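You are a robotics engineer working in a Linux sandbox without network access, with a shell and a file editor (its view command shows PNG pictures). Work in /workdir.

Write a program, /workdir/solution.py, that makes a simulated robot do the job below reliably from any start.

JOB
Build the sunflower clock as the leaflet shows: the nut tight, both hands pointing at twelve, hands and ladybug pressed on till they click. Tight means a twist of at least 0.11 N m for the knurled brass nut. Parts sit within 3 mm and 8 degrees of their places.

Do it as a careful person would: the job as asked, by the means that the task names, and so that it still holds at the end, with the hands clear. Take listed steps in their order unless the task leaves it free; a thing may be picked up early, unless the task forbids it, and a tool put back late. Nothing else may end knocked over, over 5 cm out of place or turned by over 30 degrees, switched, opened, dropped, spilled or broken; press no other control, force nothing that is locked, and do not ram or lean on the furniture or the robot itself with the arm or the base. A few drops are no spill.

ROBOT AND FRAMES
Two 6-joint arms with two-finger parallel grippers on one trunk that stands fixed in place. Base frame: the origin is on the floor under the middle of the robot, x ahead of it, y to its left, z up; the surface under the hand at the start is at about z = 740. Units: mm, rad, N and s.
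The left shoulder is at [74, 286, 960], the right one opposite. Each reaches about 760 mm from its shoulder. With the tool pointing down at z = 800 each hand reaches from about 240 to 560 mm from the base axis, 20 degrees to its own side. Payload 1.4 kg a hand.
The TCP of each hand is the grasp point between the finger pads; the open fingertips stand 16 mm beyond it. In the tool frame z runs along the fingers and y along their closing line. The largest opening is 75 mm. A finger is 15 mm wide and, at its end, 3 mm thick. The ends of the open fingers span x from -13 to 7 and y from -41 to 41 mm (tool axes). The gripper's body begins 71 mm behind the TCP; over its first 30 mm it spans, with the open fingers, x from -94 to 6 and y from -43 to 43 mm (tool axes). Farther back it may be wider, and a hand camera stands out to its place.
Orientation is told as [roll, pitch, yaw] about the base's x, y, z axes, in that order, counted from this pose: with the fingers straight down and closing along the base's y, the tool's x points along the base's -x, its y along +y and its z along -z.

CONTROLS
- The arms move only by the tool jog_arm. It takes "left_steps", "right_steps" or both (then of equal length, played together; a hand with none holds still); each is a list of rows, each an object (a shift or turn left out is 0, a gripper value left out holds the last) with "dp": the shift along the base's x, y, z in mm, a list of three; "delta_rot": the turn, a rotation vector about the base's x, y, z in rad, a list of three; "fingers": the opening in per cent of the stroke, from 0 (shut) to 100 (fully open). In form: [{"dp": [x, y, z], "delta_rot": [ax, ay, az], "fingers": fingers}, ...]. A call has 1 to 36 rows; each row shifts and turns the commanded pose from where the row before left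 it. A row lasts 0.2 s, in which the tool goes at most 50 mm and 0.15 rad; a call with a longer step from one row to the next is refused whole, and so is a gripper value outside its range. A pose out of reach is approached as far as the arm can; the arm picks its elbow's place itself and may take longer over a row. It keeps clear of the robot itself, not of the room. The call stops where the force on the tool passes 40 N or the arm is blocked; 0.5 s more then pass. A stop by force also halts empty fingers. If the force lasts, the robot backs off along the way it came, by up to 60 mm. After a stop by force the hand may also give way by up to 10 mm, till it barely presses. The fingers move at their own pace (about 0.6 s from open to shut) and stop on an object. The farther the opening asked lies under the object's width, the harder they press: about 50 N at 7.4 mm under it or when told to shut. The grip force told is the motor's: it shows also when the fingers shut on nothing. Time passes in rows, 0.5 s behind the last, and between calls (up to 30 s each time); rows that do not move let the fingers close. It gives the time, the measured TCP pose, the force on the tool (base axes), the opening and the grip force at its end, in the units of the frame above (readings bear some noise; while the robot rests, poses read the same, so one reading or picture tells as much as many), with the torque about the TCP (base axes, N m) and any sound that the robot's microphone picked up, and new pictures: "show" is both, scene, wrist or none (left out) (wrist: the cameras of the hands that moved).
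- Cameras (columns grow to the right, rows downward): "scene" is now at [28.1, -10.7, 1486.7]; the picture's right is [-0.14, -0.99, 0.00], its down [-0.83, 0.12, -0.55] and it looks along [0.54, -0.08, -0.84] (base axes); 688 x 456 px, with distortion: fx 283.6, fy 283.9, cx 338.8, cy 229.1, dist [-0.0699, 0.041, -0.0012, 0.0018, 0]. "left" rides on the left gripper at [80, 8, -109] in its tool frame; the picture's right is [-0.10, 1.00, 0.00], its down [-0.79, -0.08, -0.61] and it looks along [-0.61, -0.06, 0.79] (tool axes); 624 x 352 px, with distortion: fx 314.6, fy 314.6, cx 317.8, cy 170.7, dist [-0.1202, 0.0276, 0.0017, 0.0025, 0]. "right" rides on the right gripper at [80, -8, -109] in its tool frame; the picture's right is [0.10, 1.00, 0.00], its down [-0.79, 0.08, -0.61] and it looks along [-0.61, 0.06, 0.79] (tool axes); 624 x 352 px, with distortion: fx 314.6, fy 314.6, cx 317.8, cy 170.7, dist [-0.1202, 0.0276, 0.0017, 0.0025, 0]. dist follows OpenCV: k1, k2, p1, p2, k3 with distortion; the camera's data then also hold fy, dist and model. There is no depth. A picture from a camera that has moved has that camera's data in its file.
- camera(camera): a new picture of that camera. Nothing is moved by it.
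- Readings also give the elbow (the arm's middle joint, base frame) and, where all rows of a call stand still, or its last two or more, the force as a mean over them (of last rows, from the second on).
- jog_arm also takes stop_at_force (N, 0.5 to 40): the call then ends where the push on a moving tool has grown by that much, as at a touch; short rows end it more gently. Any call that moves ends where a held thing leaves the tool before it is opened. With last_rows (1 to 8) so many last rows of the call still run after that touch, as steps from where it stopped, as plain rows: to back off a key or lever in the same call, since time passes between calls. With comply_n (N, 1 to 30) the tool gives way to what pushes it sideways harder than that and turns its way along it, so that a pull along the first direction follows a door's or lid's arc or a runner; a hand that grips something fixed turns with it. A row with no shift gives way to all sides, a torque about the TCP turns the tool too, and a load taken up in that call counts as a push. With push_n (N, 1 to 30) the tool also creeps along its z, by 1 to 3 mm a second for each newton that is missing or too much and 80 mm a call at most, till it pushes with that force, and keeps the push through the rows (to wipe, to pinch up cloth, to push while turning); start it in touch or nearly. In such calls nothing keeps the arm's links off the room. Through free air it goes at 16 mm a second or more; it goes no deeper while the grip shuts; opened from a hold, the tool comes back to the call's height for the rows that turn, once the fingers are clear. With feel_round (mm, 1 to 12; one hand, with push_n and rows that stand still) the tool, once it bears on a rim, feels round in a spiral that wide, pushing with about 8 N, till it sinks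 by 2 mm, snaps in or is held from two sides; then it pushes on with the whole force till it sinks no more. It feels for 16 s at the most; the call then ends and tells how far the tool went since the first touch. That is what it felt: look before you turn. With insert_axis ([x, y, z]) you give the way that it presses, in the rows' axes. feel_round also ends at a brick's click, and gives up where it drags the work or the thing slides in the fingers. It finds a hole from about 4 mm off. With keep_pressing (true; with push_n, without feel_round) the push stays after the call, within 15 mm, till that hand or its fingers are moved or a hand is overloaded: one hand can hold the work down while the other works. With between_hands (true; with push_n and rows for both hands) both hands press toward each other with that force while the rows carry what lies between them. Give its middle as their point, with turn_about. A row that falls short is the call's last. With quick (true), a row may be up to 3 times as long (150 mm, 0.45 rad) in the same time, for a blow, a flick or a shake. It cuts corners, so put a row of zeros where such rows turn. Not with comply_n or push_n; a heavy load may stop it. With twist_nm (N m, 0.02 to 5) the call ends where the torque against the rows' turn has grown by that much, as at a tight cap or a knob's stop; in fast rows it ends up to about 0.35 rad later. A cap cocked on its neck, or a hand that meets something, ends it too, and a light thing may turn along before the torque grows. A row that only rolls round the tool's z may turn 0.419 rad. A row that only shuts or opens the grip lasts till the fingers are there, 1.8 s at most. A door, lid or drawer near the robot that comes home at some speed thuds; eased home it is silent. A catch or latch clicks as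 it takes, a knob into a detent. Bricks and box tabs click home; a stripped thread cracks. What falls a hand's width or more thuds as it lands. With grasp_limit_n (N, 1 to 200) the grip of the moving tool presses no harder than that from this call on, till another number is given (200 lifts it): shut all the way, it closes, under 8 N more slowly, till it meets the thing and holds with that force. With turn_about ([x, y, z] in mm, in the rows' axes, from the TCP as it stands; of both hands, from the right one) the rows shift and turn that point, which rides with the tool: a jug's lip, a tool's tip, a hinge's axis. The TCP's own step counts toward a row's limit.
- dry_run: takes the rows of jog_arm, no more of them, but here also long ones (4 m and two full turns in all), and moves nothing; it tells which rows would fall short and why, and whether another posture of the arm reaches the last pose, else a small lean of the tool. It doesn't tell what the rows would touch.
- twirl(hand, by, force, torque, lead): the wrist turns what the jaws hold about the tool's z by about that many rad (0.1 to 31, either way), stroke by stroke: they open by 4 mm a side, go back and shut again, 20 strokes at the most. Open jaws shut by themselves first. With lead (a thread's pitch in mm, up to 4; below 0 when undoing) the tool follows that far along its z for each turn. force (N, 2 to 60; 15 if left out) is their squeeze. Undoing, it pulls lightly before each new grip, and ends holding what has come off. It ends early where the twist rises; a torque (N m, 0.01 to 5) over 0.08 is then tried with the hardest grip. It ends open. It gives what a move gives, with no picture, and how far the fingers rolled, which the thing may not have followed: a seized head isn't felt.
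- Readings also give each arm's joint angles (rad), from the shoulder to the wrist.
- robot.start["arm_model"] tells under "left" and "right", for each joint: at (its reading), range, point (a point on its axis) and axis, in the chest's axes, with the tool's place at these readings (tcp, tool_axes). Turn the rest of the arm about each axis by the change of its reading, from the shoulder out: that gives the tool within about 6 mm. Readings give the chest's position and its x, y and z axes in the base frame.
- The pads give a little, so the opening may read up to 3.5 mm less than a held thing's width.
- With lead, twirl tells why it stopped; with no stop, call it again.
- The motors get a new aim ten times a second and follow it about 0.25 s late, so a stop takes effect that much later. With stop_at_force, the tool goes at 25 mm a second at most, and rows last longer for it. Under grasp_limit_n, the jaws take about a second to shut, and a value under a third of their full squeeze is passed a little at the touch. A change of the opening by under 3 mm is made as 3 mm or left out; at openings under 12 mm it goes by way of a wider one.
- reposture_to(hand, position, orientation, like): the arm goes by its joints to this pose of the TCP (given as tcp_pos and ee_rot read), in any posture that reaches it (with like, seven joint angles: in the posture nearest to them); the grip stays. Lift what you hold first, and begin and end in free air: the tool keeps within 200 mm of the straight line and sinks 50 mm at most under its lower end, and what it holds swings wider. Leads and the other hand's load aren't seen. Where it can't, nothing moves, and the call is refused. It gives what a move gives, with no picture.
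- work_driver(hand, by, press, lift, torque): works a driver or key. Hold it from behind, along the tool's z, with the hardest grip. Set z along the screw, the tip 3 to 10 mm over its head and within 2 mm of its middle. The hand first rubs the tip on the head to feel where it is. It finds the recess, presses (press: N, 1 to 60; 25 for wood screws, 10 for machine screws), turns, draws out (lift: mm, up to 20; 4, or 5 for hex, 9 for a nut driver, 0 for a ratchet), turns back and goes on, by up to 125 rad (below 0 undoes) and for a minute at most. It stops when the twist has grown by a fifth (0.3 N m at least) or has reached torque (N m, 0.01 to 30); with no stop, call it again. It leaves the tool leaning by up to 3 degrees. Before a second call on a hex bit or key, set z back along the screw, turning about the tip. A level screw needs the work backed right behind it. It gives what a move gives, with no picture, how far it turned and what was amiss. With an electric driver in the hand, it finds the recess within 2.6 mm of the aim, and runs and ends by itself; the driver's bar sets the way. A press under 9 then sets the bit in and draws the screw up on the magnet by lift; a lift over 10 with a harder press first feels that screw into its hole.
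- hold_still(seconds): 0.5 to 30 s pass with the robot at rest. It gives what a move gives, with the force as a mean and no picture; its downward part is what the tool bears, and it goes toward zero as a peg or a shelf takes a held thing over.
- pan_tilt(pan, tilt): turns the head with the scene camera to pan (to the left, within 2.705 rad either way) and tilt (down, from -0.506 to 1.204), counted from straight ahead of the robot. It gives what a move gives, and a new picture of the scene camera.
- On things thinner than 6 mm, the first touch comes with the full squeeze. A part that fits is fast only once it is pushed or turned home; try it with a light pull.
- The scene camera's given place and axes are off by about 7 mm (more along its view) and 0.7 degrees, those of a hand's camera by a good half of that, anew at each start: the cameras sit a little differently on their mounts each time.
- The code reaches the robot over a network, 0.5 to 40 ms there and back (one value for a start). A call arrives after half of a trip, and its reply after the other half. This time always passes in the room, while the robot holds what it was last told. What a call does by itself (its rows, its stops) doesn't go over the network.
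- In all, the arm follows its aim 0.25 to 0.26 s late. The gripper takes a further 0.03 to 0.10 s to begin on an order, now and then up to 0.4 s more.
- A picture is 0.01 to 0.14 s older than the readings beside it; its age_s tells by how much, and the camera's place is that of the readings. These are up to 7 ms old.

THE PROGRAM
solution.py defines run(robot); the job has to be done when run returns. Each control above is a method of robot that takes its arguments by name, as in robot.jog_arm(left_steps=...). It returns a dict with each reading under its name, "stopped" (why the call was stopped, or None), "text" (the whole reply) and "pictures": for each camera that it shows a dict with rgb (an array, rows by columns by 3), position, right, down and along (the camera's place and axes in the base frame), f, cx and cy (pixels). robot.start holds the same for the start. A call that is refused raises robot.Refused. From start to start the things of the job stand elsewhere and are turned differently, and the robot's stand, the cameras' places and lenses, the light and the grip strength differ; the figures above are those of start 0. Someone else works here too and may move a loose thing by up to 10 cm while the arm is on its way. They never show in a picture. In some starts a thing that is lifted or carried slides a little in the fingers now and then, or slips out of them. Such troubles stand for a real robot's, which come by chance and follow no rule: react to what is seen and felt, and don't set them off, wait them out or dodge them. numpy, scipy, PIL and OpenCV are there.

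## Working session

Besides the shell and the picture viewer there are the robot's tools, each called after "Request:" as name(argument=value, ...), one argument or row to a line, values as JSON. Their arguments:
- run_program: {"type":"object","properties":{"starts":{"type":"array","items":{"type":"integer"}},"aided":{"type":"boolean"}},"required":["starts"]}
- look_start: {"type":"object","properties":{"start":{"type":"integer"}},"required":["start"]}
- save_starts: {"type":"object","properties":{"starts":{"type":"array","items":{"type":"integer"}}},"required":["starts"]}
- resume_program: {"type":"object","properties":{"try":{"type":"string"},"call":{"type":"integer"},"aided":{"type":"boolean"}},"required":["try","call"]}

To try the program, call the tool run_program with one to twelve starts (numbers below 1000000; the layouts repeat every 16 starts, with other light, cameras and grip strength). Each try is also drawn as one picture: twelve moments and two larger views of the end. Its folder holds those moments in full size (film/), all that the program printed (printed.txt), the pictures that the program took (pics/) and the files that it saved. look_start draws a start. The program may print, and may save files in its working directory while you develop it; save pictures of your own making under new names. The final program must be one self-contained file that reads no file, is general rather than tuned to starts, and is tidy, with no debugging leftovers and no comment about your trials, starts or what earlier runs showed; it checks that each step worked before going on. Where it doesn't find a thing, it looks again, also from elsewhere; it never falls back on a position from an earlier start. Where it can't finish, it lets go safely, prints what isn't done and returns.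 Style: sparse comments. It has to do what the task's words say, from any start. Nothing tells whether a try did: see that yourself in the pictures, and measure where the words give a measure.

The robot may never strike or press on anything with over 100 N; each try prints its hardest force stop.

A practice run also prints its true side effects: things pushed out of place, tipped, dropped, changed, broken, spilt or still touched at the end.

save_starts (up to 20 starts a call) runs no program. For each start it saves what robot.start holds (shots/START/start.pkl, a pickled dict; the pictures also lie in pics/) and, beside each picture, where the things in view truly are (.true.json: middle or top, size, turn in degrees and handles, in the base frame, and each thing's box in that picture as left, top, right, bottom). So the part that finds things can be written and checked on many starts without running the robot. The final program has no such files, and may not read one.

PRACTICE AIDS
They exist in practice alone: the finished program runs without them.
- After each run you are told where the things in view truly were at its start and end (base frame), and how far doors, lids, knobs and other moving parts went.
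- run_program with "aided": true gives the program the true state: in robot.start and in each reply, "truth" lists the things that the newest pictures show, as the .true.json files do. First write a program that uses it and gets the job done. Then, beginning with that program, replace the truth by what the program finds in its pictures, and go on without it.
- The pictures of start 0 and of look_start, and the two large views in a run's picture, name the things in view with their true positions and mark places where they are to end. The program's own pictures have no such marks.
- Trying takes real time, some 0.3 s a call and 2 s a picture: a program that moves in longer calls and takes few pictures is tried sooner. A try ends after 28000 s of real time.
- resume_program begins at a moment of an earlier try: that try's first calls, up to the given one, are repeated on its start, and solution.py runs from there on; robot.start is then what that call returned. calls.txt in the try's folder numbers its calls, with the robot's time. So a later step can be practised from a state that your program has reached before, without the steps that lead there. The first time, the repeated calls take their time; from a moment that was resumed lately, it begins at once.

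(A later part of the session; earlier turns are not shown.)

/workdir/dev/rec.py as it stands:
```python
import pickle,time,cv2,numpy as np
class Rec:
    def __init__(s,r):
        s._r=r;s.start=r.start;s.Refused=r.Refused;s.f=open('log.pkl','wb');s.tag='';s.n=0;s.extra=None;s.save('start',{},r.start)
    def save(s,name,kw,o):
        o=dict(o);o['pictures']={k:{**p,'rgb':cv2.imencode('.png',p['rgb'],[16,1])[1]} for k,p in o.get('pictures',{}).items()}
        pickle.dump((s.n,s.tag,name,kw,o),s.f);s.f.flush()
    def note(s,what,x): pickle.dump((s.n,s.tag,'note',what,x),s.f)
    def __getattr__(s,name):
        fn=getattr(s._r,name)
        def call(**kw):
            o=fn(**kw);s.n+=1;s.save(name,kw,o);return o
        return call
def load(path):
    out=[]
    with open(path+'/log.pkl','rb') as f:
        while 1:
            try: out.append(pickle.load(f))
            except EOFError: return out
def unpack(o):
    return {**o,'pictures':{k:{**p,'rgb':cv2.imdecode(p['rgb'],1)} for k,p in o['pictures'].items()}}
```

```bash
cd /workdir && wc runs/0{08,09,10,11,12,13,14,15,16,17}_*/printed.txt; for r in 016 017; do echo == $r; cut -c1-210 runs/${r}_*/printed.txt | head -90; done
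```

```text
    1    21   108 runs/008_start4/printed.txt
    6    37   296 runs/009_start4/printed.txt
   40   571  3057 runs/010_start4/printed.txt
   63   624  3551 runs/011_start4/printed.txt
   70  1399  7571 runs/012_start4/printed.txt
   21   478  3828 runs/013_start4/printed.txt
  119  1614  8522 runs/014_start4/printed.txt
   34   585  3327 runs/015_start4/printed.txt
   86  1695  9051 runs/016_start4/printed.txt
   52   393  2630 runs/017_start4/printed.txt
  492  7417 41941 total
== 016
  back 0.78 131 [ 0.97  2.67  2.24 -0.2  -0.14 -0.11] tool [  1.61  -3.03 100.76]
  nut 0.69 59 [-0.17  0.09 47.46]
 see hour hand 0.91 87 [-3.88  2.12  1.69 -0.03 -0.08  0.51] z 1.7
 see hour hand 0.92 82 [-0.02 -0.26  0.08 -0.05 -0.04 -0.04] z 1.8
 see hour hand 0.68 57 [-0.32  0.36 -0.57 -0.03  0.09 -0.06] z 1.2
 off [ 0.81 -0.51 -0.73 -0.09 -0.02 -0.43]
 hand 0.63 42 [ 1.47 -0.7   1.54  0.12 -0.27  2.34] w 14.7 F [-1.16 -0.09  0.97]
 hand 0.13 9 [-0.43 -0.45 -0.21  0.06  0.   -0.14] w 14.7 F [ 0.4  0.5 -1.3]
  back 0.73 156 [-0.62  0.44 -0.88 -0.22  0.31 -0.19] held 0.59 [ 0.25  0.47  0.28 -0.02 -0.07  0.1 ] ERR [-1.11 -0.38 27.93  0.31 -0.12  0.62] F [0.6 0.  1. ] 0.2s
  back 0.76 147 [ 0.44  0.18 -0.41  0.08 -0.09 -0.04] held 0.59 [-0.15  0.03  0.22 -0.   -0.14 -0.14] ERR [-0.14 -0.1  16.35  0.06 -0.28  0.28] F [0.3 0.1 1.2] 0.1s
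  back 0.75 134 [-0.21  0.01 -0.11  0.13  0.07  0.02] held 0.60 [-0.12 -0.02  0.25 -0.   -0.09 -0.03] ERR [-1.   -0.2  11.61 -0.02 -0.03  0.08] F [-1.5 -0.8  2.3] 0.2s
 press 2 {} None M [-0.03, 0.01, 0.0]
  back 0.72 129 [ 0.22  0.25 -0.12  0.16 -0.11  0.02] held 0.60 [-0.09  0.02  0.15  0.   -0.02 -0.06] ERR [-1.24  0.1  11.41  0.34  0.41 -0.23] F [-0.02  0.75  3.44] 0.1s
 press 4 {} None M [0.05, -0.01, 0.0]
  back 0.74 122 [ 0.18 -0.63  0.23 -0.13  0.01 -0.18] held 0.51 [ 0.05 -0.01 -0.01  0.01  0.1   0.02] ERR [-1.49  0.17  4.85  0.19  0.55  0.14] F [1.74 1.05 5.36] 0.1s
 press 7 {} None M [0.01, 0.05, 0.01]
  back 0.74 122 [ 0.05 -0.42 -0.47 -0.   -0.07 -0.11] held 0.52 [-0.01 -0.03  0.09  0.01  0.02  0.08] ERR [-1.45  0.24  4.93  0.37  0.18  0.34] F [-0.58  0.07  6.05] 0.1s
 press 10 {} None M [0.04, 0.0, 0.02]
  back 0.75 122 [ 0.24 -0.26 -0.49 -0.06  0.08 -0.05] held 0.52 [-0.03 -0.04  0.06  0.    0.03  0.08] ERR [-1.48  0.32  4.86  0.15  0.3   0.06] F [-0.66 -0.27 11.35] 0.2s
 press 14 {'heard': 'snap'} None M [0.05, -0.13, -0.01]
  back 0.74 123 [-0.16 -0.49 -0.7  -0.11 -0.11  0.01] held 0.52 [-0.02 -0.02  0.03  0.    0.04  0.06] ERR [-1.59  0.37  3.98  0.16  0.63  0.17] F [ 1.29  0.86 17.22] 0.2s
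 press 18 {} None M [0.03, 0.02, 0.02]
  back 0.74 122 [-0.12  0.07 -0.39 -0.08  0.05 -0.03] held 0.51 [-0.05 -0.    0.04  0.01  0.05  0.03] ERR [-1.67  0.25  4.03  0.47  0.28  0.2 ] F [-1.04 -0.31 18.02] 0.2s
 press 23 {} None M [0.06, -0.05, 0.0]
  back 0.75 123 [-0.56  0.02 -1.19 -0.04  0.06  0.07] held 0.49 [-0.02  0.03  0.02  0.01  0.06  0.04] ERR [-1.66  0.28  4.02  0.4   0.39  0.14] F [-0.75 -0.65 24.95] 0.1s
  back 0.75 123 [ 0.93  1.46  3.49  0.34 -0.17  0.07] held 0.54 [ 0.01  0.02 -0.01  0.    0.07 -0.06] ERR [-1.71  0.35  4.06  0.35  0.57  0.05] F [0.7 0.7 5. ] 0.2s
 see hour hand 0.50 40 [-0.93  0.18  2.2  -0.   -0.07  0.13] z 2.2
 see hour hand 0.87 80 [-1.6   0.17  4.42 -0.03 -0.13  0.38] z 4.4
 see minute hand 0.95 112 [-3.5   3.18  0.72 -0.01 -0.02  0.61] z 0.7
 see minute hand 1.00 107 [-0.31  0.23 -0.04 -0.01 -0.07 -0.18] z 0.7
 see minute hand 0.96 95 [-0.38  0.13 -0.27  0.01 -0.09 -0.  ] z 0.4
 off [ 0.8   0.44 -0.13  0.06  0.06 -0.35]
 hand 0.82 69 [ 0.87  0.35  1.03  0.24 -0.25  0.46] w 14.7 F [ 0.12 -0.35  0.57]
 hand 0.83 68 [ 0.33  0.05 -0.36  0.28 -0.04 -0.03] w 14.7 F [ 0.3 -0.8 -0.6]
  back 0.76 192 [-0.29 -0.24  0.05 -0.21  0.5   0.09] held 0.85 [-0.15  0.07  0.14  0.02 -0.07 -0.21] ERR [ 1.14  1.44 29.45  0.6  -0.88 -0.32] F [-0.8 -1.7 -0.2] 0.2s
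  back 0.75 152 [ 0.01 -0.05  0.11  0.03  0.13 -0.36] held 0.85 [-0.09 -0.03  0.2   0.02 -0.08  0.05] ERR [-0.61  0.36 10.16  0.04 -0.2   0.48] F [0.1 0.6 0.5] 0.2s
  back 0.79 160 [-0.97  0.16  0.21 -0.13 -0.03  1.1 ] held 0.82 [ 0.   -0.1  -0.01 -0.02  0.04  0.06] ERR [-0.71 -3.24  9.08 -0.03  0.55 -0.94] F [-1.8 -0.5  0.3] 0.2s
  back 0.78 157 [ 0.8  -0.35  0.01  0.11 -0.09 -0.6 ] held 0.83 [-0.05  0.08  0.15  0.04 -0.03 -0.02] ERR [-1.65  1.55 10.35  0.07  0.08  0.89] F [-1.7 -0.5  0. ] 0.2s
  back 0.73 151 [-0.18  0.59 -0.12  0.05  0.05 -0.48] held 0.84 [-0.08  0.    0.09  0.03  0.   -0.02] ERR [ 0.22  0.75 10.78  0.18 -0.13  0.83] F [-0.3  0.5 -0.5] 0.2s
  back 0.74 153 [-0.63 -0.44 -0.24 -0.02  0.06  0.1 ] held 0.86 [-0.02 -0.12  0.04 -0.01  0.02  0.11] ERR [ 1.06 -1.54 10.66  0.08  0.02 -0.37] F [2.7 2.6 0. ] 0.1s
  back 0.76 153 [ 0.72  0.97 -0.02  0.05 -0.11  0.17] held 0.82 [ 0.    0.04  0.    0.    0.01 -0.03] ERR [ 0.9  -1.44  9.2   0.14 -0.03 -0.57] F [0.5 0.  2.9] 0.2s
 press 2 {} None M [0.0, -0.04, -0.02]
  back 0.76 155 [ 0.04 -0.03 -0.4  -0.02 -0.    0.05] held 0.82 [ 0.01 -0.02 -0.01 -0.01  0.04 -0.  ] ERR [ 0.83 -1.26  9.26 -0.25 -0.23 -0.23] F [-0.55 -1.08  3.63] 0.2s
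 press 4 {} None M [-0.04, 0.03, -0.02]
  back 0.74 150 [ 0.2   0.14 -0.09 -0.04 -0.07  0.01] held 0.83 [-0.    0.02  0.01  0.    0.04 -0.02] ERR [ 0.77 -1.23  9.36 -0.2  -0.24 -0.15] F [2.21 0.6  6.18] 0.2s
 press 7 {} None M [0.01, 0.04, -0.01]
  back 0.76 155 [-0.24 -0.18 -0.72 -0.12  0.02  0.05] held 0.83 [-0.01 -0.01  0.03 -0.    0.02  0.01] ERR [ 0.78 -1.23  9.4  -0.19 -0.24 -0.19] F [-0.51 -1.62  8.73] 0.2s
 press 10 {} None M [-0.03, -0.02, -0.04]
  back 0.76 155 [ 0.08 -0.08 -0.45 -0.06 -0.03 -0.04] held 0.83 [ 0.01 -0.01 -0.    0.    0.01  0.02] ERR [ 0.76 -1.25  9.44 -0.25 -0.2  -0.08] F [ 1.69  0.03 12.93] 0.2s
 press 14 {} None M [0.01, -0.01, 0.02]
  back 0.76 155 [ 0.01 -0.23 -0.27 -0.06  0.04 -0.05] held 0.83 [-0.01 -0.02 -0.01  0.01  0.01  0.05] ERR [ 0.75 -1.21  9.4  -0.18 -0.39 -0.09] F [ 1.27  0.12 16.03] 0.2s
 press 18 {} None M [0.06, -0.05, -0.01]
  back 0.76 154 [ 0.02  0.02 -0.93 -0.06  0.03 -0.05] held 0.84 [ 0.   -0.01  0.01  0.    0.02 -0.  ] ERR [ 0.76 -1.24  9.42 -0.24 -0.23  0.01] F [-0.99 -1.21 19.52] 0.2s
 press 23 {} None M [0.02, -0.07, 0.02]
  back 0.75 154 [-0.06 -0.13 -0.54 -0.    0.    0.01] held 0.82 [-0.03  0.03  0.01 -0.01 -0.01 -0.02] ERR [ 0.7  -1.16  9.48 -0.24 -0.3  -0.01] F [ 0.49 -0.46 24.01] 0.2s
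  back 0.75 152 [-0.22  1.54  3.25  0.33 -0.05 -0.02] held 0.82 [ 0.   -0.02  0.02  0.01  0.01  0.05] ERR [ 0.72 -1.23  9.49 -0.16 -0.24  0.12] F [2.5 1.  2.1] 0.2s
 see minute hand 0.05 4 [-1.21 -0.82 -0.21  0.   -0.    0.  ] z -0.2
 see minute hand 0.03 4 [-1.01 -1.21 -0.08  0.   -0.    0.  ] z -0.1
choose (3.141592653589793, -0.3, np.float64(0.1224538308163467))
 see ladybug 0.70 37 [ 0.84 -1.19 -3.39 -0.01  0.02 -0.64] z -3.4
 see ladybug 0.64 34 [-0.57 -0.35  0.44 -0.01  0.02  1.96] z -2.9
 see ladybug 0.58 31 [ 0.78 -0.5   0.47 -0.03  0.    0.35] z -2.5
 off [-1.89  0.72 -1.29  0.04  0.09  0.35]
 hand 0.44 19 [ 0.78 -1.04 -0.34  0.01  0.05 -0.23] w 19.9 F [0.05 0.57 2.75]
 hand 0.51 21 [-0.32 -0.02 -0.42  0.16 -0.14 -0.5 ] w 19.9 F [ 0.3 -0.4 -1.4]
  back 0.53 237 [ 2.27  1.33 -0.79  1.   -0.56 -0.09] held 0.50 [ 0.22  0.15  0.04 -0.02  0.02 -0.08] ERR [ 2.55 -4.44 31.57 -0.44 -1.67  0.26] F [-0.6  0.1  0.6] 0.3s
  back 0.51 230 [-0.34  0.76 -0.02  0.04 -0.07  0.05] held 0.49 [ 0.02 -0.02  0.03 -0.02 -0.   -0.06] ERR [ 1.56  1.42 27.59  0.05 -0.22 -0.37] F [-0.5  1.2 -0.6] 0.2s
  back 0.55 209 [ 0.05  0.12  0.05  0.05  0.05 -0.03] held 0.47 [-0.1  -0.14 -0.03  0.   -0.01 -0.02] ERR [-0.59  0.15 11.56  0.21  0.43 -0.22] F [-1.1 -0.6  0.6] 0.2s
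  back 0.54 195 [-0.26 -0.09 -0.15 -0.09 -0.08  0.1 ] held 0.51 [ 0.09  0.02 -0.12 -0.    0.01 -0.01] ERR [ 0.92 -0.47  6.32 -0.16 -0.08 -0.22] F [-2.2 -1.4  4.1] 0.3s
 press 2 {} None M [0.0, -0.02, 0.0]
  back 0.54 196 [ 0.06 -0.5  -0.24 -0.06 -0.   -0.13] held 0.49 [-0.11  0.01 -0.06 -0.    0.01  0.  ] ERR [ 1.03 -0.44  6.31 -0.13 -0.02 -0.2 ] F [-1.11 -0.99  5.83] 0.3s
 press 4 {} None M [0.0, 0.04, 0.0]
  back 0.54 197 [-0.1  -0.06 -0.07 -0.05  0.    0.07] held 0.49 [-0.03 -0.03 -0.06  0.    0.    0.05] ERR [ 0.81 -0.49  6.23 -0.14  0.03 -0.18] F [-0.49 -0.64  9.46] 0.3s
 press 7 {} None M [0.04, 0.01, 0.02]
  back 0.53 190 [-0.25  0.01 -0.58 -0.03  0.14  0.09] held 0.51 [-0.04  0.03 -0.02 -0.01  0.01 -0.01] ERR [ 0.73 -0.53  6.17 -0.13 -0.11 -0.23] F [-1.01 -1.37 10.03] 0.2s
 press 10 {} None M [0.05, 0.01, 0.02]
  back 0.54 195 [-0.41 -0.17 -0.27  0.02  0.01 -0.04] held 0.49 [-0.04 -0.03 -0.04  0.01  0.01 -0.  ] ERR [ 0.68 -0.5   6.08 -0.16 -0.06 -0.24] F [-1.04 -1.09 14.8 ] 0.3s
 press 14 {} None M [0.06, 0.02, -0.02]
  back 0.54 195 [-0.35  0.15 -0.64 -0.04  0.04  0.01] held 0.48 [-0.05  0.02 -0.03  0.    0.01 -0.  ] ERR [ 0.82 -0.5   6.19 -0.25 -0.01 -0.15] F [-1.06 -0.73 20.13] 0.3s
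 press 18 {} None M [0.11, 0.04, 0.01]
  back 0.54 195 [ 0.16 -0.61 -0.11 -0.2   0.01 -0.  ] held 0.48 [ 0.01 -0.02  0.14 -0.    0.02 -0.06] ERR [ 0.9  -0.51  6.2  -0.19  0.1  -0.15] F [-0.99 -1.74 22.68] 0.3s
 press 23 {} None M [-0.06, 0.03, -0.01]
  back 0.54 183 [-0.9  -0.76 -0.67 -0.11  0.1  -0.11] held 0.17 [ 0.21  0.25 -0.38 -0.    0.01 -0.  ] ERR [ 3.26 -0.39 -0.58 -0.05 -0.79  0.19] F [ 0.63  0.14 21.37] 0.3s
  back 0.51 176 [ 1.65  2.18  2.49  0.45 -0.23  0.04] held 0.13 [-0.04  0.01 -0.01  0.01  0.    0.  ] ERR [ 2.79 -0.35 -0.81 -0.03 -0.37 -0.17] F [-1.3  0.1  0.8] 0.3s
 see ladybug 0.55 30 [ 0.76 -0.04  2.14 -0.01  0.    0.48] z 2.1
 see ladybug 0.53 28 [-1.95  0.14 -1.53  0.    0.02 -3.13] z -1.5
== 017
  back 0.74 145 [ 0.15  3.79  1.33 -0.34 -0.24  0.11] held 0.83 [ 1.27 -0.34  1.09 -0.03 -0.17 -0.18] ERR [ 2.35 -0.98  9.61 -0.38  0.75 -1.25] F [2.12 0.03 4.  ] 0.2s
  back 0.74 147 [ 0.    0.01 -0.03 -0.04  0.01  0.12] held 0.83 [-0.04  0.01  0.16 -0.03 -0.06 -0.05] ERR [ 2.29 -1.01  9.79 -0.38  0.68 -1.42] F [2.12 0.03 4.  ] 0.1s
  back 0.75 150 [ 0.    0.   -0.01 -0.    0.01  0.09] held 0.83 [-0.08  0.    0.13 -0.03 -0.05 -0.03] ERR [ 2.2  -1.02  9.94 -0.4   0.63 -1.54] F [2.12 0.03 4.  ] 0.1s
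t: 462.3
left_tcp_pos: [198.3, 520.5, 951.1]
left_ee_rot: [0.005, -0.011, 0.904]
left_contact_force: [0.0, -0.4, -0.1]
left_mean force: [0.01, -0.01, -0.03]
left_moment: [0.01, 0.01, 0.02]
left_width: 74.9
left_grip_force: 0.0
left_joint angles: [-0.993, 0.119, 0.0, 1.813, 1.199, 1.574, -0.089]
left_elbow: [88.0, 342.9, 1221.9]
right_tcp_pos: [422.8, -45.6, 830.2]
right_ee_rot: [-0.009, 0.004, 0.066]
right_contact_force: [-2.5, -2.3, 8.0]
right_mean force: [0.01, -0.45, 8.57]
right_moment: [0.02, -0.01, 0.04]
right_width: 14.7
right_grip_force: 59.1
right_joint angles: [0.565, 0.948, 0.0, 1.038, 1.162, 1.576, 0.499]
right_elbow: [258.1, -174.1, 1114.0]
right joints allow a turn about the tool's z of: [1.571, -2.618]
the right tool went since the first touch: [0.3, 0.1, -0.1]
chest position: [0.0, -0.0, 960.0]
chest axes: [[1.0, 0.0, 0.0001], [0.0, 1.0, 0.0], [-0.0001, 0.0, 1.0]]
head pan, tilt: [0.192, 1.11]
  back 0.73 147 [-0.93  1.97 -1.23 -0.16  0.12  0.14] held 0.89 [ 0.03  0.07  0.15  0.   -0.07 -0.07] ERR [ 2.38 -0.79 10.    0.97  0.32 -0.57] F [ 0.01 -0.45  8.57] 0.2s
t: 463.8
left_tcp_pos: [198.4, 520.5, 951.1]
left_ee_rot: [0.005, -0.011, 0.904]
left_contact_force: [0.4, -0.9, 1.1]
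left_mean force: [-0.04, 0.26, -0.22]
left_moment: [0.0, 0.03, -0.01]
left_width: 74.9
left_grip_force: 0.0
left_joint angles: [-0.993, 0.119, 0.0, 1.813, 1.199, 1.574, -0.089]
left_elbow: [88.0, 342.9, 1221.9]
right_tcp_pos: [422.7, -45.4, 829.7]
right_ee_rot: [-0.009, 0.004, 0.065]
right_contact_force: [1.1, -0.8, 13.4]
right_mean force: [0.38, -0.64, 12.04]
right_moment: [-0.01, 0.01, 0.05]
right_width: 14.7
right_grip_force: 59.0
right_joint angles: [0.567, 0.948, 0.0, 1.04, 1.161, 1.578, 0.503]
right_elbow: [258.1, -174.1, 1114.0]
right joints allow a turn about the tool's z of: [1.571, -2.618]
chest position: [-0.1, -0.0, 960.0]
chest axes: [[1.0, 0.0, 0.0002], [0.0, 1.0, 0.0], [-0.0002, 0.0, 1.0]]
head pan, tilt: [0.192, 1.11]
  back 0.72 146 [-0.05  0.09 -0.48 -0.03  0.06  0.11] held 0.87 [-0.1  -0.04  0.11  0.01 -0.06  0.03] ERR [ 2.26 -0.91 10.09  1.02  0.21 -0.73] F [ 0.38 -0.64 12.04] 0.2s
```

```bash
cd /workdir && for r in 012 013 015; do echo == $r; cut -c1-200 runs/${r}_*/printed.txt | grep -v '^left\|^right\|^chest\|^head' | head -75; done; tail -30 runs/017_start4/solution.py; sed -n '/^def run/,$p' runs/015_start4/solution.py
```

```text
== 012
0.94 440 [ 2.05  0.82 -1.32 -1.26 -0.58  1.37]
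0.86 343 [-0.03  0.38  1.76  0.23  0.11  0.09]
0.92 362 [-3.45 -1.87 -0.02  0.19  0.31  0.27]
0.96 499 [ 0.87 -0.56 -0.91 -0.1  -0.24  0.  ]
0.89 396 [ 1.62  0.26 -0.09 -0.05 -0.18 -0.35]
[ -7.57   0.73  -1.65  -2.84 -18.73  22.25] [1.44 3.12 0.  ] 7.03753789154761
choose (np.float64(0.0), 0, np.float64(0.17253343213564096))
 see movement 0.70 88 [-0.46  2.44 -2.15 -0.24 -0.05 -0.03] z -2.1
 see movement 0.68 84 [ 0.15  0.08 -0.23 -0.14  0.01  0.  ] z -2.4
 see movement 0.54 66 [-0.38  0.31  0.01 -0.1   0.15 -0.14] z -2.4
 off [ 0.51 -1.1   0.63 -0.12 -0.12 -0.22]
 hand 0.55 55 [-0.32 -0.99  0.13 -0.09  0.09 -0.08] w 54.9 F [-0.6   0.31  1.69]
 hand 0.77 78 [ 0.14  0.03 -0.16 -0.04  0.02  0.12] w 54.9 F [-0.4 -0.3 -1.3]
  back 0.93 219 [-1.53  0.36  0.01  0.15 -0.06  0.2 ] held 0.51 [-0.02  0.01 -0.05  0.06  0.01  0.05] ERR [ 1.66 -0.01 30.65  0.15 -0.05 -0.02] F [ 0.3  0.4 -0.2] 0.1s
  back 0.86 222 [ 0.37  0.04  0.33 -0.08 -0.05 -0.11] held 0.28 [ 0.02 -0.    0.   -0.01 -0.01  0.01] ERR [-1.02 -0.66  9.91  0.11 -0.01  0.1 ] F [ 0.2 -0.2  0.7] 0.1s
  back 0.86 222 [-0.19 -0.29 -0.09 -0.01  0.1   0.02] held 0.29 [-0.   -0.05  0.01 -0.03 -0.01 -0.  ] ERR [ 0.21 -0.05 10.3  -0.15  0.16  0.08] F [-1.3 -1.4 -0.3] 0.1s
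  back 0.86 218 [ 0.05  0.34  0.08  0.06 -0.08 -0.  ] held 0.34 [ 0.   -0.01 -0.01 -0.03 -0.01 -0.  ] ERR [-0.01 -0.15  5.72 -0.12  0.07  0.08] F [-0.6 -1.2 -0.2] 0.1s
  back 0.86 216 [-0.09  0.48 -0.09 -0.01  0.07 -0.02] held 0.27 [ 0.01 -0.05 -0.02 -0.05 -0.02  0.02] ERR [ 0.55  0.14  1.89 -0.04 -0.13  0.12] F [-0.3  0.8  0.7] 0.1s
 see movement 0.22 27 [ 0.68  0.14 -0.44 -0.02 -0.01 -0.34] z -0.4
 see movement 0.26 33 [ 0.46 -0.39  0.55  0.   -0.03 -0.11] z 0.5
choose (np.float64(3.141592653589793), 0, np.float64(0.5011346742048515))
choose (np.float64(3.141592653589793), 0, np.float64(0.27796478700175475))
 see leaf 0.80 71 [ 0.55  0.14 -3.73  0.14  0.03 -0.65] z -3.7
 see leaf 0.95 79 [ 1.18 -0.26  1.38  0.07 -0.02  0.68] z -2.4
 see leaf 0.89 72 [ 0.18  0.11  0.53  0.08  0.11 -0.33] z -1.8
 off [-0.7  -1.02  1.44 -0.26  0.4  -0.43]
 hand 0.91 63 [-0.47  1.    0.12  0.26  0.32 -0.07] w 34.3 F [-0.46 -0.23  0.36]
 hand 0.91 63 [-0.26 -0.16 -0.21 -0.24  0.34  0.13] w 34.3 F [ 0.  -0.2 -1.1]
  back 0.89 315 [ 0.92 -0.09 -0.15  0.1   0.08  0.07] held 0.92 [ 0.    0.04 -0.05 -0.   -0.02  0.01] ERR [-3.14  0.37 31.88 -0.13 -0.32 -0.04] F [-0.3  0.  -0.3] 0.2s
  back 0.88 310 [ 0.33  0.47  0.56  0.1  -0.06 -0.02] held 0.86 [-0.17  0.03 -0.2   0.03 -0.01  0.02] ERR [ 0.98 -0.62 29.37 -0.17 -0.13  0.35] F [ 0.8  0.2 -1.8] 0.1s
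  back 0.85 276 [ 0.01 -0.18 -0.66 -0.04 -0.04  0.04] held 0.74 [-0.    0.06  0.05  0.04  0.09 -0.06] ERR [ 0.23 -0.14 15.48  0.23  0.3  -0.02] F [ 0.  -0.3  0.5] 0.2s
  back 0.88 277 [ 0.2  -0.08 -0.13  0.01 -0.04 -0.08] held 0.67 [-0.3  -0.02 -0.35  0.06  0.02  0.12] ERR [-1.08  0.75 10.31  0.13  0.19  0.09] F [-1.1 -0.8  1.4] 0.1s
  back 0.88 268 [-0.13 -0.24  0.47 -0.12 -0.02  0.04] held 0.65 [-0.06 -0.01 -0.08  0.01  0.    0.09] ERR [-1.13  0.32  2.52 -0.05  0.19 -0.12] F [ 0.2 -0.2  1.8] 0.1s
  back 0.84 255 [ 0.24 -0.31 -0.36 -0.08 -0.06  0.03] held 0.73 [ 0.07 -0.17  0.1  -0.    0.03  0.15] ERR [-0.89 -0.03  0.22 -0.1   0.13  0.03] F [-0.9 -0.1  3. ] 0.1s
 see leaf 0.63 50 [-0.6  -1.13  0.03  0.    0.07  1.89] z 0.0
 see leaf 0.78 69 [-1.87 -0.36 -0.23 -0.06  0.05 -0.2 ] z -0.2
choose (np.float64(1.5707963267948966), 0, np.float64(0.1970798663069336))
 see dial 1.00 140 [ 0.99 -0.99 -0.11 -0.56  0.18 -0.06] z -0.1
 see dial 1.00 129 [-0.01 -0.66  0.18 -0.12 -0.03 -0.83] z 0.1
 see dial 1.00 123 [-0.12  0.22  0.07  0.04 -0.01 -0.35] z 0.1
 off [ 0.74  0.7  -0.95 -0.25 -0.09 -0.3 ]
 hand 0.94 120 [-0.83 -0.02  1.67  0.05  0.17 -0.68] w 40.9 F [0.25 0.25 0.41]
 hand 0.88 111 [-0.   -0.01 -0.03 -0.01  0.   -0.31] w 40.9 F [ 0.3  0.2 -1.8]
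  back 0.56 82 [ 0.3  -0.63  0.53  0.31 -0.16  0.3 ] held 0.93 [-0.06  0.06 -0.01  0.   -0.07  0.04] ERR [ 0.09 -1.16 49.94 -0.61 -0.09 -0.3 ] F [-0.1  0.6 -0.6] 0.1s
  back 0.60 86 [-0.03 -0.23  0.4   0.43  0.   -0.24] held 0.92 [-0.01  0.04 -0.02 -0.05 -0.02 -0.04] ERR [ 0.69  0.81 30.93 -0.44 -0.49  0.25] F [0.5 0.1 0.2] 0.2s
  back 0.54 78 [-0.19 -0.04  0.28  0.17 -0.15 -0.14] held 0.93 [-0.01 -0.03  0.    0.04 -0.01  0.01] ERR [ 0.98  0.26 28.84  0.14  0.2  -0.18] F [-0.1  0.  -1.1] 0.2s
  back 0.53 77 [ 0.67  0.54  0.63 -0.06 -0.22  0.06] held 0.91 [ 0.03  0.06 -0.02 -0.04  0.04 -0.07] ERR [ 0.67  0.79 27.85  0.12  0.11 -0.2 ] F [ 3.6  2.9 -1.3] 0.2s
  back 0.52 76 [ 0.23 -0.79  0.1   0.11  0.06 -0.15] held 0.90 [-0.02 -0.01 -0.    0.02 -0.02  0.03] ERR [-1.91  0.55 26.48 -0.2   0.25  0.1 ] F [ 2.3  1.8 -1. ] 0.2s
  back 0.54 78 [-0.02 -0.17  0.25 -0.11  0.05  0.08] held 0.89 [ 0.02  0.03 -0.02 -0.    0.01 -0.14] ERR [-0.64  1.5  29.99  0.02  0.1  -0.18] F [-0.8 -0.3 -1.4] 0.2s
  back 0.55 83 [ 0.23  1.1   0.4  -0.11 -0.28  0.27] held 0.87 [ 0.02  0.   -0.    0.02  0.03  0.01] ERR [ 0.84  0.62 21.06  0.4   0.13 -0.44] F [-1.6  0.7  0.4] 0.1s
  back 0.55 80 [ 0.2  -0.68 -0.8  -0.1   0.37 -0.04] held 0.78 [ 0.   -0.    0.02 -0.01  0.02  0.02] ERR [ 0.46  0.52 11.06  0.38 -0.57 -0.32] F [0.6 0.  0.3] 0.1s
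  back 0.64 91 [-0.64  0.44 -0.38 -0.27  0.33  0.11] held 0.87 [-0.01  0.01 -0.02 -0.01 -0.01  0.13] ERR [-0.11 -0.85  5.42  0.23 -0.3  -0.11] F [-1.9 -2.7 -0.6] 0.1s
  back 0.61 87 [-0.44  0.76 -1.01  0.09  0.12  0.04] held 0.86 [ 0.02 -0.12 -0.01 -0.02  0.02  0.11] ERR [-0.18 -1.83  2.52 -0.19 -0.12 -0.24] F [-2.7 -1.6  0.4] 0.2s
 see dial 0.88 106 [ 0.34 -1.78  2.22 -0.07  0.02 -0.8 ] z 2.2
 see dial 0.87 121 [ 0.17 -2.46  2.84 -0.01 -0.08 -1.08] z 2.8
 see nut 0.97 94 [-0.4   0.41  0.75 -0.   -0.02 -0.5 ] z 0.7
 see nut 0.94 89 [-0.52  0.16  0.1  -0.03  0.01  4.51] z 0.8
 see nut 0.76 70 [ 0.82  0.08 -1.04  0.01  0.03  0.82] z -0.2
 off [ 0.72  0.77  0.14 -0.02 -0.12  1.04]
 hand 0.58 44 [ 0.08  0.77 -0.09 -0.08  0.05 -0.05] w 24.8 F [-0.34  0.05  0.49]
 hand 0.62 47 [ 0.1  -0.07 -0.11 -0.09  0.07  0.09] w 24.8 F [-0.2 -0.2 -1.6]
  back 0.80 122 [-1.23 -2.22  2.19 -0.42 -0.11  0.01] held 0.34 [ 0.2  -0.11  0.31  0.   -0.03 -0.02] ERR [ 2.94 -0.2  31.37  0.2  -0.26 -0.07] F [ 0.4 -0.7  0.2] 0.1s
  back 0.82 120 [ 0.26 -0.28  0.39 -0.06 -0.1  -0.13] held 0.52 [-0.15 -0.02  0.16  0.03 -0.07 -0.03] ERR [-2.18 -0.29 26.52  0.16  0.41  0.14] F [ 1.1  0.9 -1.1] 0.2s
  back 0.78 123 [ 0.14  0.13  0.06 -0.14 -0.01  0.  ] held 0.38 [-0.06  0.34  0.02 -0.01 -0.02 -0.01] ERR [ 1.5  -0.19 36.1   0.22 -0.37  0.02] F [-0.6 -0.5 -1.3] 0.2s
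  back 0.79 124 [-0.26 -0.01 -0.7  -0.01  0.04  0.01] held 0.39 [-0.06 -0.26  0.11  0.04 -0.03 -0.03] ERR [ 2.81 -1.13 34.8  -0.04 -0.66 -0.02] F [-0.5 -0.3  1.3] 0.1s
  back 0.83 125 [-0.63 -0.04 -0.05  0.01  0.15 -0.07] held 0.47 [-0.04  0.    0.16  0.01 -0.03 -0.02] ERR [-2.25 -0.34 30.08  0.1   0.57  0.03] F [-1.2 -0.6  0.2] 0.2s
  back 0.84 115 [0.44 0.51 0.21 0.13 0.02 0.01] held 0.32 [ 0.06 -0.17 -0.    0.01  0.02 -0.01] ERR [ 0.8   0.06 14.98 -0.12 -0.1   0.01] F [-0.2  0.2  1.2] 0.2s
  back 0.83 113 [-0.34 -0.   -0.12  0.    0.06  0.05] held 0.26 [-0.02  0.08 -0.02  0.    0.01  0.  ] ERR [ 0.23  0.07 13.28 -0.09 -0.03  0.08] F [ 0.  -0.2 -0.2] 0.1s
  back 0.84 116 [-0.17 -0.68 -0.12 -0.01  0.13 -0.15] held 0.36 [-0.03  0.04 -0.02  0.02 -0.   -0.02] ERR [ 0.31  0.23  7.09  0.09 -0.26  0.15] F [-1.9 -1.4  0.8] 0.2s
  back 0.82 115 [ 0.16  0.11  0.11 -0.1   0.19 -0.2 ] held 0.34 [ 0.02  0.1   0.    0.02  0.   -0.02] ERR [ 0.16  0.35  7.08  0.08 -0.35  0.31] F [-2.3 -1.4  0.6] 0.1s
== 013
   > {'stopped': None, 't': 136.6, 'right_tcp_pos': [426.3, -45.9, 811.2], 'right_ee_rot': [-0.014, 0.0, 0.653], 'right_contact_force': [-0.2, 1.5, 4.6], 'right_mean force': [-1.2, -0.73, 2.89], 'righ
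  back 0.85 116 [ 1.7  -1.76 -1.12  0.02 -0.06 -0.04] held 0.33 [ 0.04 -0.12  0.02  0.02 -0.   -0.04] ERR [ 0.1   0.18  8.04  0.12 -0.41 -0.  ] F [-1.2  -0.73  2.89] 0.2s
   truth [('ock back', [377.0, -47.0, 758.0], -88.0, 0, [740.0, 777.0]), ('ock dial', [426.0, -46.0, 779.0], -86.0, 0, [770.0, 787.0])]

   > {'stopped': None, 't': 216.8, 'right_tcp_pos': [425.9, -43.9, 815.1], 'right_ee_rot': [0.014, -0.023, -1.239], 'right_contact_force': [0.8, -0.1, 0.9], 'right_mean force': [0.55, 0.42, 0.27], 'ri
   truth [('ock back', [377.0, -47.0, 758.0], -88.0, 0, [740.0, 777.0]), ('movement', [426.0, -45.0, 780.0], -87.0, 0, [748.0, 812.0]), ('ock dial', [426.0, -46.0, 778.0], -87.0, 0, [771.0, 786.0])]

   > {'stopped': None, 't': 284.1, 'right_tcp_pos': [428.4, -46.9, 806.0], 'right_ee_rot': [0.009, -0.009, -1.016], 'right_contact_force': [0.8, 0.3, 0.8], 'right_mean force': [-0.11, 0.34, 0.66], 'ri
   truth [('ock back', [377.0, -47.0, 758.0], -88.0, 0, [740.0, 777.0]), ('movement', [427.0, -45.0, 780.0], -88.0, 0, [748.0, 812.0]), ('ock dial', [426.0, -45.0, 778.0], -88.0, 0, [771.0, 786.0])]

   > {'stopped': 'the grip shut on nothing', 't': 348.2, 'right_tcp_pos': [429.8, -50.4, 802.2], 'right_ee_rot': [0.005, -0.019, -0.571], 'right_contact_force': [-0.7, 0.4, 2.1], 'right_mean force': [
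   truth [('ock back', [377.0, -47.0, 758.0], -88.0, 0, [740.0, 777.0]), ('movement', [427.0, -46.0, 781.0], -88.0, 1, [748.0, 814.0]), ('ock dial', [427.0, -46.0, 779.0], -88.0, 1, [770.0, 789.0])]

   > {'stopped': None, 't': 424.2, 'right_tcp_pos': [432.6, -49.2, 796.3], 'right_ee_rot': [0.017, -0.014, -1.185], 'right_contact_force': [0.4, 0.8, 0.2], 'right_mean force': [0.65, 0.32, 0.21], 'rig
   truth [('ock back', [379.0, -47.0, 758.0], -88.0, 0, [740.0, 777.0]), ('movement', [429.0, -46.0, 780.0], -88.0, 0, [748.0, 812.0]), ('ock dial', [429.0, -45.0, 778.0], -88.0, 0, [771.0, 786.0])]

   > {'stopped': 'the twist at the wrist rose to the torque asked for', 't': 482.3, 'right_tcp_pos': [434.4, -42.8, 795.8], 'right_ee_rot': [0.009, -0.026, 0.44], 'right_contact_force': [0.4, 2.0, 1.6
   truth [('ock back', [384.0, -48.0, 758.0], -92.0, 0, [740.0, 777.0]), ('movement', [433.0, -50.0, 780.0], -92.0, 0, [748.0, 812.0]), ('ock dial', [433.0, -51.0, 778.0], -91.0, 0, [771.0, 786.0])]

   > {'stopped': 'the twist at the wrist rose to the torque asked for', 't': 498.5, 'right_tcp_pos': [435.0, -46.1, 797.0], 'right_ee_rot': [-0.009, -0.035, 0.002], 'right_contact_force': [-1.4, -1.6,
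   truth [('ock back', [381.0, -37.0, 758.0], -102.0, 0, [740.0, 777.0]), ('movement', [430.0, -48.0, 780.0], -102.0, 0, [748.0, 812.0]), ('ock dial', [430.0, -49.0, 778.0], -101.0, 0, [771.0, 786.0])
== 015
  back 0.77 167 [ 2.19  1.12  1.91  0.05 -0.72 -1.25] tool [ 0.34  0.05 64.52]
  1.11 1.154 M [0.02, 0.05, 0.04] F [-2.68 -0.08  6.75] w 24.1 [] None z 63.4
  1.01 1.052 M [-0.02, -0.03, 0.06] F [-2.58 -0.63  6.05] w 24.1 [] None z 63.4
   truth [('ock back', [374.0, -49.0, 758.0], -89.0, 0, [740.0, 777.0]), ('ock dial', [423.0, -48.0, 778.0], -88.0, 0, [771.0, 786.0])]
  0.91 0.958 M [0.0, 0.08, 0.03] F [-2.66 -0.92  6.18] w 24.1 [] None z 63.3
  0.81 0.862 M [-0.02, -0.04, 0.14] F [-2.96 -0.62  6.08] w 24.1 [] None z 63.2
   truth [('ock back', [374.0, -49.0, 758.0], -89.0, 0, [740.0, 777.0]), ('ock dial', [423.0, -48.0, 778.0], -88.0, 0, [771.0, 786.0])]
  0.71 0.766 M [-0.05, -0.07, 0.13] F [-2.09 -0.36  6.1 ] w 24.1 [] None z 63.2
  0.61 0.676 M [-0.05, -0.11, 0.2] F [-2.84 -0.99  6.64] w 24.1 [] None z 63.0
   truth [('ock back', [374.0, -49.0, 758.0], -89.0, 0, [740.0, 777.0]), ('ock dial', [423.0, -49.0, 778.0], -88.0, 0, [771.0, 786.0])]
  0.51 0.585 M [-0.03, -0.01, 0.22] F [-0.05  0.53  8.06] w 24.1 [] None z 63.0
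  0.41 0.494 M [-0.14, -0.07, 0.32] F [-0.72  0.42  4.7 ] w 24.1 [] None z 63.5
   truth [('ock back', [374.0, -49.0, 758.0], -89.0, 0, [740.0, 777.0]), ('ock dial', [423.0, -49.0, 778.0], -88.0, 0, [771.0, 786.0])]
  0.31 0.396 M [-0.18, 0.0, 0.34] F [1.97 1.93 5.61] w 24.1 [] None z 63.8
  0.21 0.302 M [-0.14, -0.01, 0.37] F [0.78 0.92 4.64] w 24.1 [] None z 63.6
   truth [('ock back', [377.0, -45.0, 758.0], -94.0, 0, [740.0, 777.0]), ('ock dial', [426.0, -49.0, 778.0], -93.0, 0, [771.0, 786.0])]
  0.11 0.210 M [-0.14, -0.06, 0.41] F [-0.52 -0.39  4.33] w 24.1 [] None z 63.1
  0.01 0.110 M [-0.19, -0.02, 0.38] F [2.09 1.36 5.51] w 24.1 [] None z 63.5
   truth [('ock back', [382.0, -39.0, 758.0], -102.0, 0, [740.0, 777.0]), ('ock dial', [430.0, -50.0, 779.0], -101.0, 1, [770.0, 787.0])]
  -0.09 0.014 M [-0.15, 0.01, 0.33] F [1.94 0.88 5.03] w 24.1 [] None z 63.1
  -0.19 -0.087 M [-0.17, 0.02, 0.38] F [2.04 1.21 5.34] w 24.1 [] None z 63.1
   truth [('ock back', [387.0, -32.0, 758.0], -111.0, 0, [740.0, 777.0]), ('ock dial', [432.0, -51.0, 779.0], -111.0, 1, [770.0, 787.0])]
  -0.29 -0.194 M [-0.22, 0.0, 0.31] F [1.99 0.06 4.99] w 24.1 [] None z 63.4
  -0.39 -0.290 M [-0.22, -0.02, 0.27] F [ 0.56 -0.08  4.61] w 24.1 [] None z 63.0
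   truth [('ock back', [393.0, -27.0, 758.0], -122.0, 0, [740.0, 777.0]), ('ock dial', [434.0, -53.0, 779.0], -121.0, 1, [770.0, 788.0])]
  -0.49 -0.370 M [-0.36, 0.08, 0.47] F [ 1.9  -0.22 11.1 ] w 24.5 [] None z 62.0
  -0.59 -0.472 M [-0.34, 0.06, 0.42] F [ 0.06 -0.43  9.75] w 24.5 [] None z 61.4
   truth [('ock back', [396.0, -23.0, 758.0], -125.0, 0, [740.0, 777.0]), ('ock dial', [435.0, -51.0, 778.0], -124.0, 0, [771.0, 786.0])]
  -0.69 -0.557 M [-0.35, 0.03, 0.48] F [ 1.34 -0.22 11.23] w 24.8 [] None z 61.3
  -0.79 -0.681 M [-0.34, 0.1, 0.23] F [ 1.04 -0.15 10.78] w 24.8 [] None z 60.9
   truth [('ock back', [397.0, -21.0, 758.0], -126.0, 0, [740.0, 777.0]), ('ock dial', [436.0, -51.0, 778.0], -126.0, 0, [771.0, 786.0])]
  -0.89 -0.787 M [-0.32, 0.1, 0.23] F [-0.06 -0.79  9.87] w 25.2 [] None z 60.6
  -0.99 -0.879 M [-0.3, 0.14, 0.15] F [ 0.95 -0.47 10.84] w 25.2 [] None z 60.6
   truth [('ock back', [397.0, -21.0, 758.0], -126.0, 0, [740.0, 777.0]), ('ock dial', [436.0, -51.0, 778.0], -126.0, 0, [771.0, 786.0])]
    log=rec.load('/workdir/runs/'+run);now=robot.start;robot=Rec(robot);robot.start=rec.unpack(log[0][4])
    L=Arm(robot,'left');A=Arm(robot,'right');L.take(now);A.take(now)
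    st=[o for n,t,name,kw,o in log if name=='note'][-1];A.offset=st[0];return robot,L,A,st
def tr(r,*names): print('   truth',[(t['name'][-8:],t['centre'],t['yaw'],t['tilt'],t['foot_top_z']) for t in r.get('truth',[]) if any(n in t['name'] for n in names)])
def arc(A,P,a,dz=0,step=.14,**kw):
    """P: frame on the axis; from the pose A should have (P@G) turn by a"""
    C,T=P;n=math.ceil(abs(a)/step)
    return A.follow([A.chain.ik(C@flat(0,0,dz*s,a*s)@inv(C)@T) for s in np.arange(1,n+1)/n],**kw)
def seeback(A,B,group):
    v=A.view();f=fit(v,group,inv(v.T)@B,[4,4,3,.015,.015,.03],v.hand);print('  back %.2f %d'%(f.share,f.count),untwist(inv(B)@v.T@f.T)*DEG,'tool',untwist(inv(v.T@f.T)@A.T)[:3]);return v.T@f.T
def nutz(A,B,z):
    v=A.view();f=fit(v,[(SHAPES['nut'],I4)],inv(v.T)@B@flat(0,0,z),[.5,.5,3,.005,.005,.005],v.hand+[(SHAPES['movement'],inv(v.T)@B@flat(0,0,8))],reaches=(5,3,2,2));E=untwist(inv(B)@v.T@f.T);print('  nut %.2f %d'%(f.share,f.count),E[:3]);return E[2]
BASE=None
def extra(r): return {k:v for k,v in r.items() if not any(k.startswith(w) for w in('left_','right_','chest','head','pictures','truth','text','stopped')) and k!='t' and 'allow' not in k}
def pressing(A,kind,H,B,group,S,forces):
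    f0=0
    for f in forces:
        T=A.T;E=inv(B@S)@T@H;goal=B@S@flat(0,0,max(0,E[2,3]-2))@inv(H)
        A.follow([A.chain.ik(goal)]*6,free=False,push=np.r_[np.linspace(f0,f,5)[1:],f,f],show=True);f0=f
        print(' press',f,extra(A.reply),A.reply['stopped'],'M',A.reply['right_moment']);H,B,E=both(A,kind,H,B,group,S)
    A.follow([A.chain.ik(B@S@flat(0,0,E[2])@inv(H))]*4,free=False,push=np.linspace(f0,0,5)[1:],show=True);H,B,E=both(A,kind,H,B,group,S)
    return H,B
def run(robot):
    robot,L,A,(_,H,B,_)=resume(robot,'012_start4');B=flat(423,-49,740,math.radians(2));rad=math.radians
    group=[(SHAPES['back'],I4),(SHAPES['movement'],SEATS['movement'][0]),(SHAPES['dial'],flat(0,0,31)),(SHAPES['leaf'],SEATS['leaf'][1]),(SHAPES['nut'],flat(0,0,47))]
    kind='minute hand';S=SEATS[kind][0];H=inv(grasp(0,1.5,0,0))
    A.look()
    for i in range(3): H,B,E=both(A,kind,H,B,group,S)
    r=A.jog([{}]*4,show=True,push_n=8,feel_round=3);print(r['text']);H,B,E=both(A,kind,H,B,group,S)
    r=A.jog([{}]*4,show=True,push_n=16);print(r['text']);H,B,E=both(A,kind,H,B,group,S)
def run(robot):
    robot,L,A,(_,H,B,_)=resume(robot,'012_start4');kind='nut';B=flat(423,-49,740,math.radians(2))
    group=[(SHAPES['back'],I4),(SHAPES['movement'],SEATS['movement'][0]),(SHAPES['dial'],flat(0,0,31)),(SHAPES['leaf'],SEATS['leaf'][1])]
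    G=grasp(0,2.5,0,0);z=47;A.look();B=seeback(A,B,group);yaw=heading(inv(B)@A.T@inv(G));push=12
    for i in range(22):
        if i==16: push=30
        C=B@flat(0,0,z);arc(A,(C,C@flat(0,0,-push,yaw)@G),-.1,step=.034,free=False);yaw-=.1
        r=A.jog([{}]*3,show=i%2)
        print('  %.2f %.3f'%(yaw,r['right_ee_rot'][2]),'M',r['right_moment'],'F',A.force,'w',A.width,[(k,v) for k,v in r.items() if 'sound' in k or 'hear' in k],r['stopped'],'z %.1f'%(inv(B)@A.T)[2,3])
        if i%2: tr(r,'dial','back')
```

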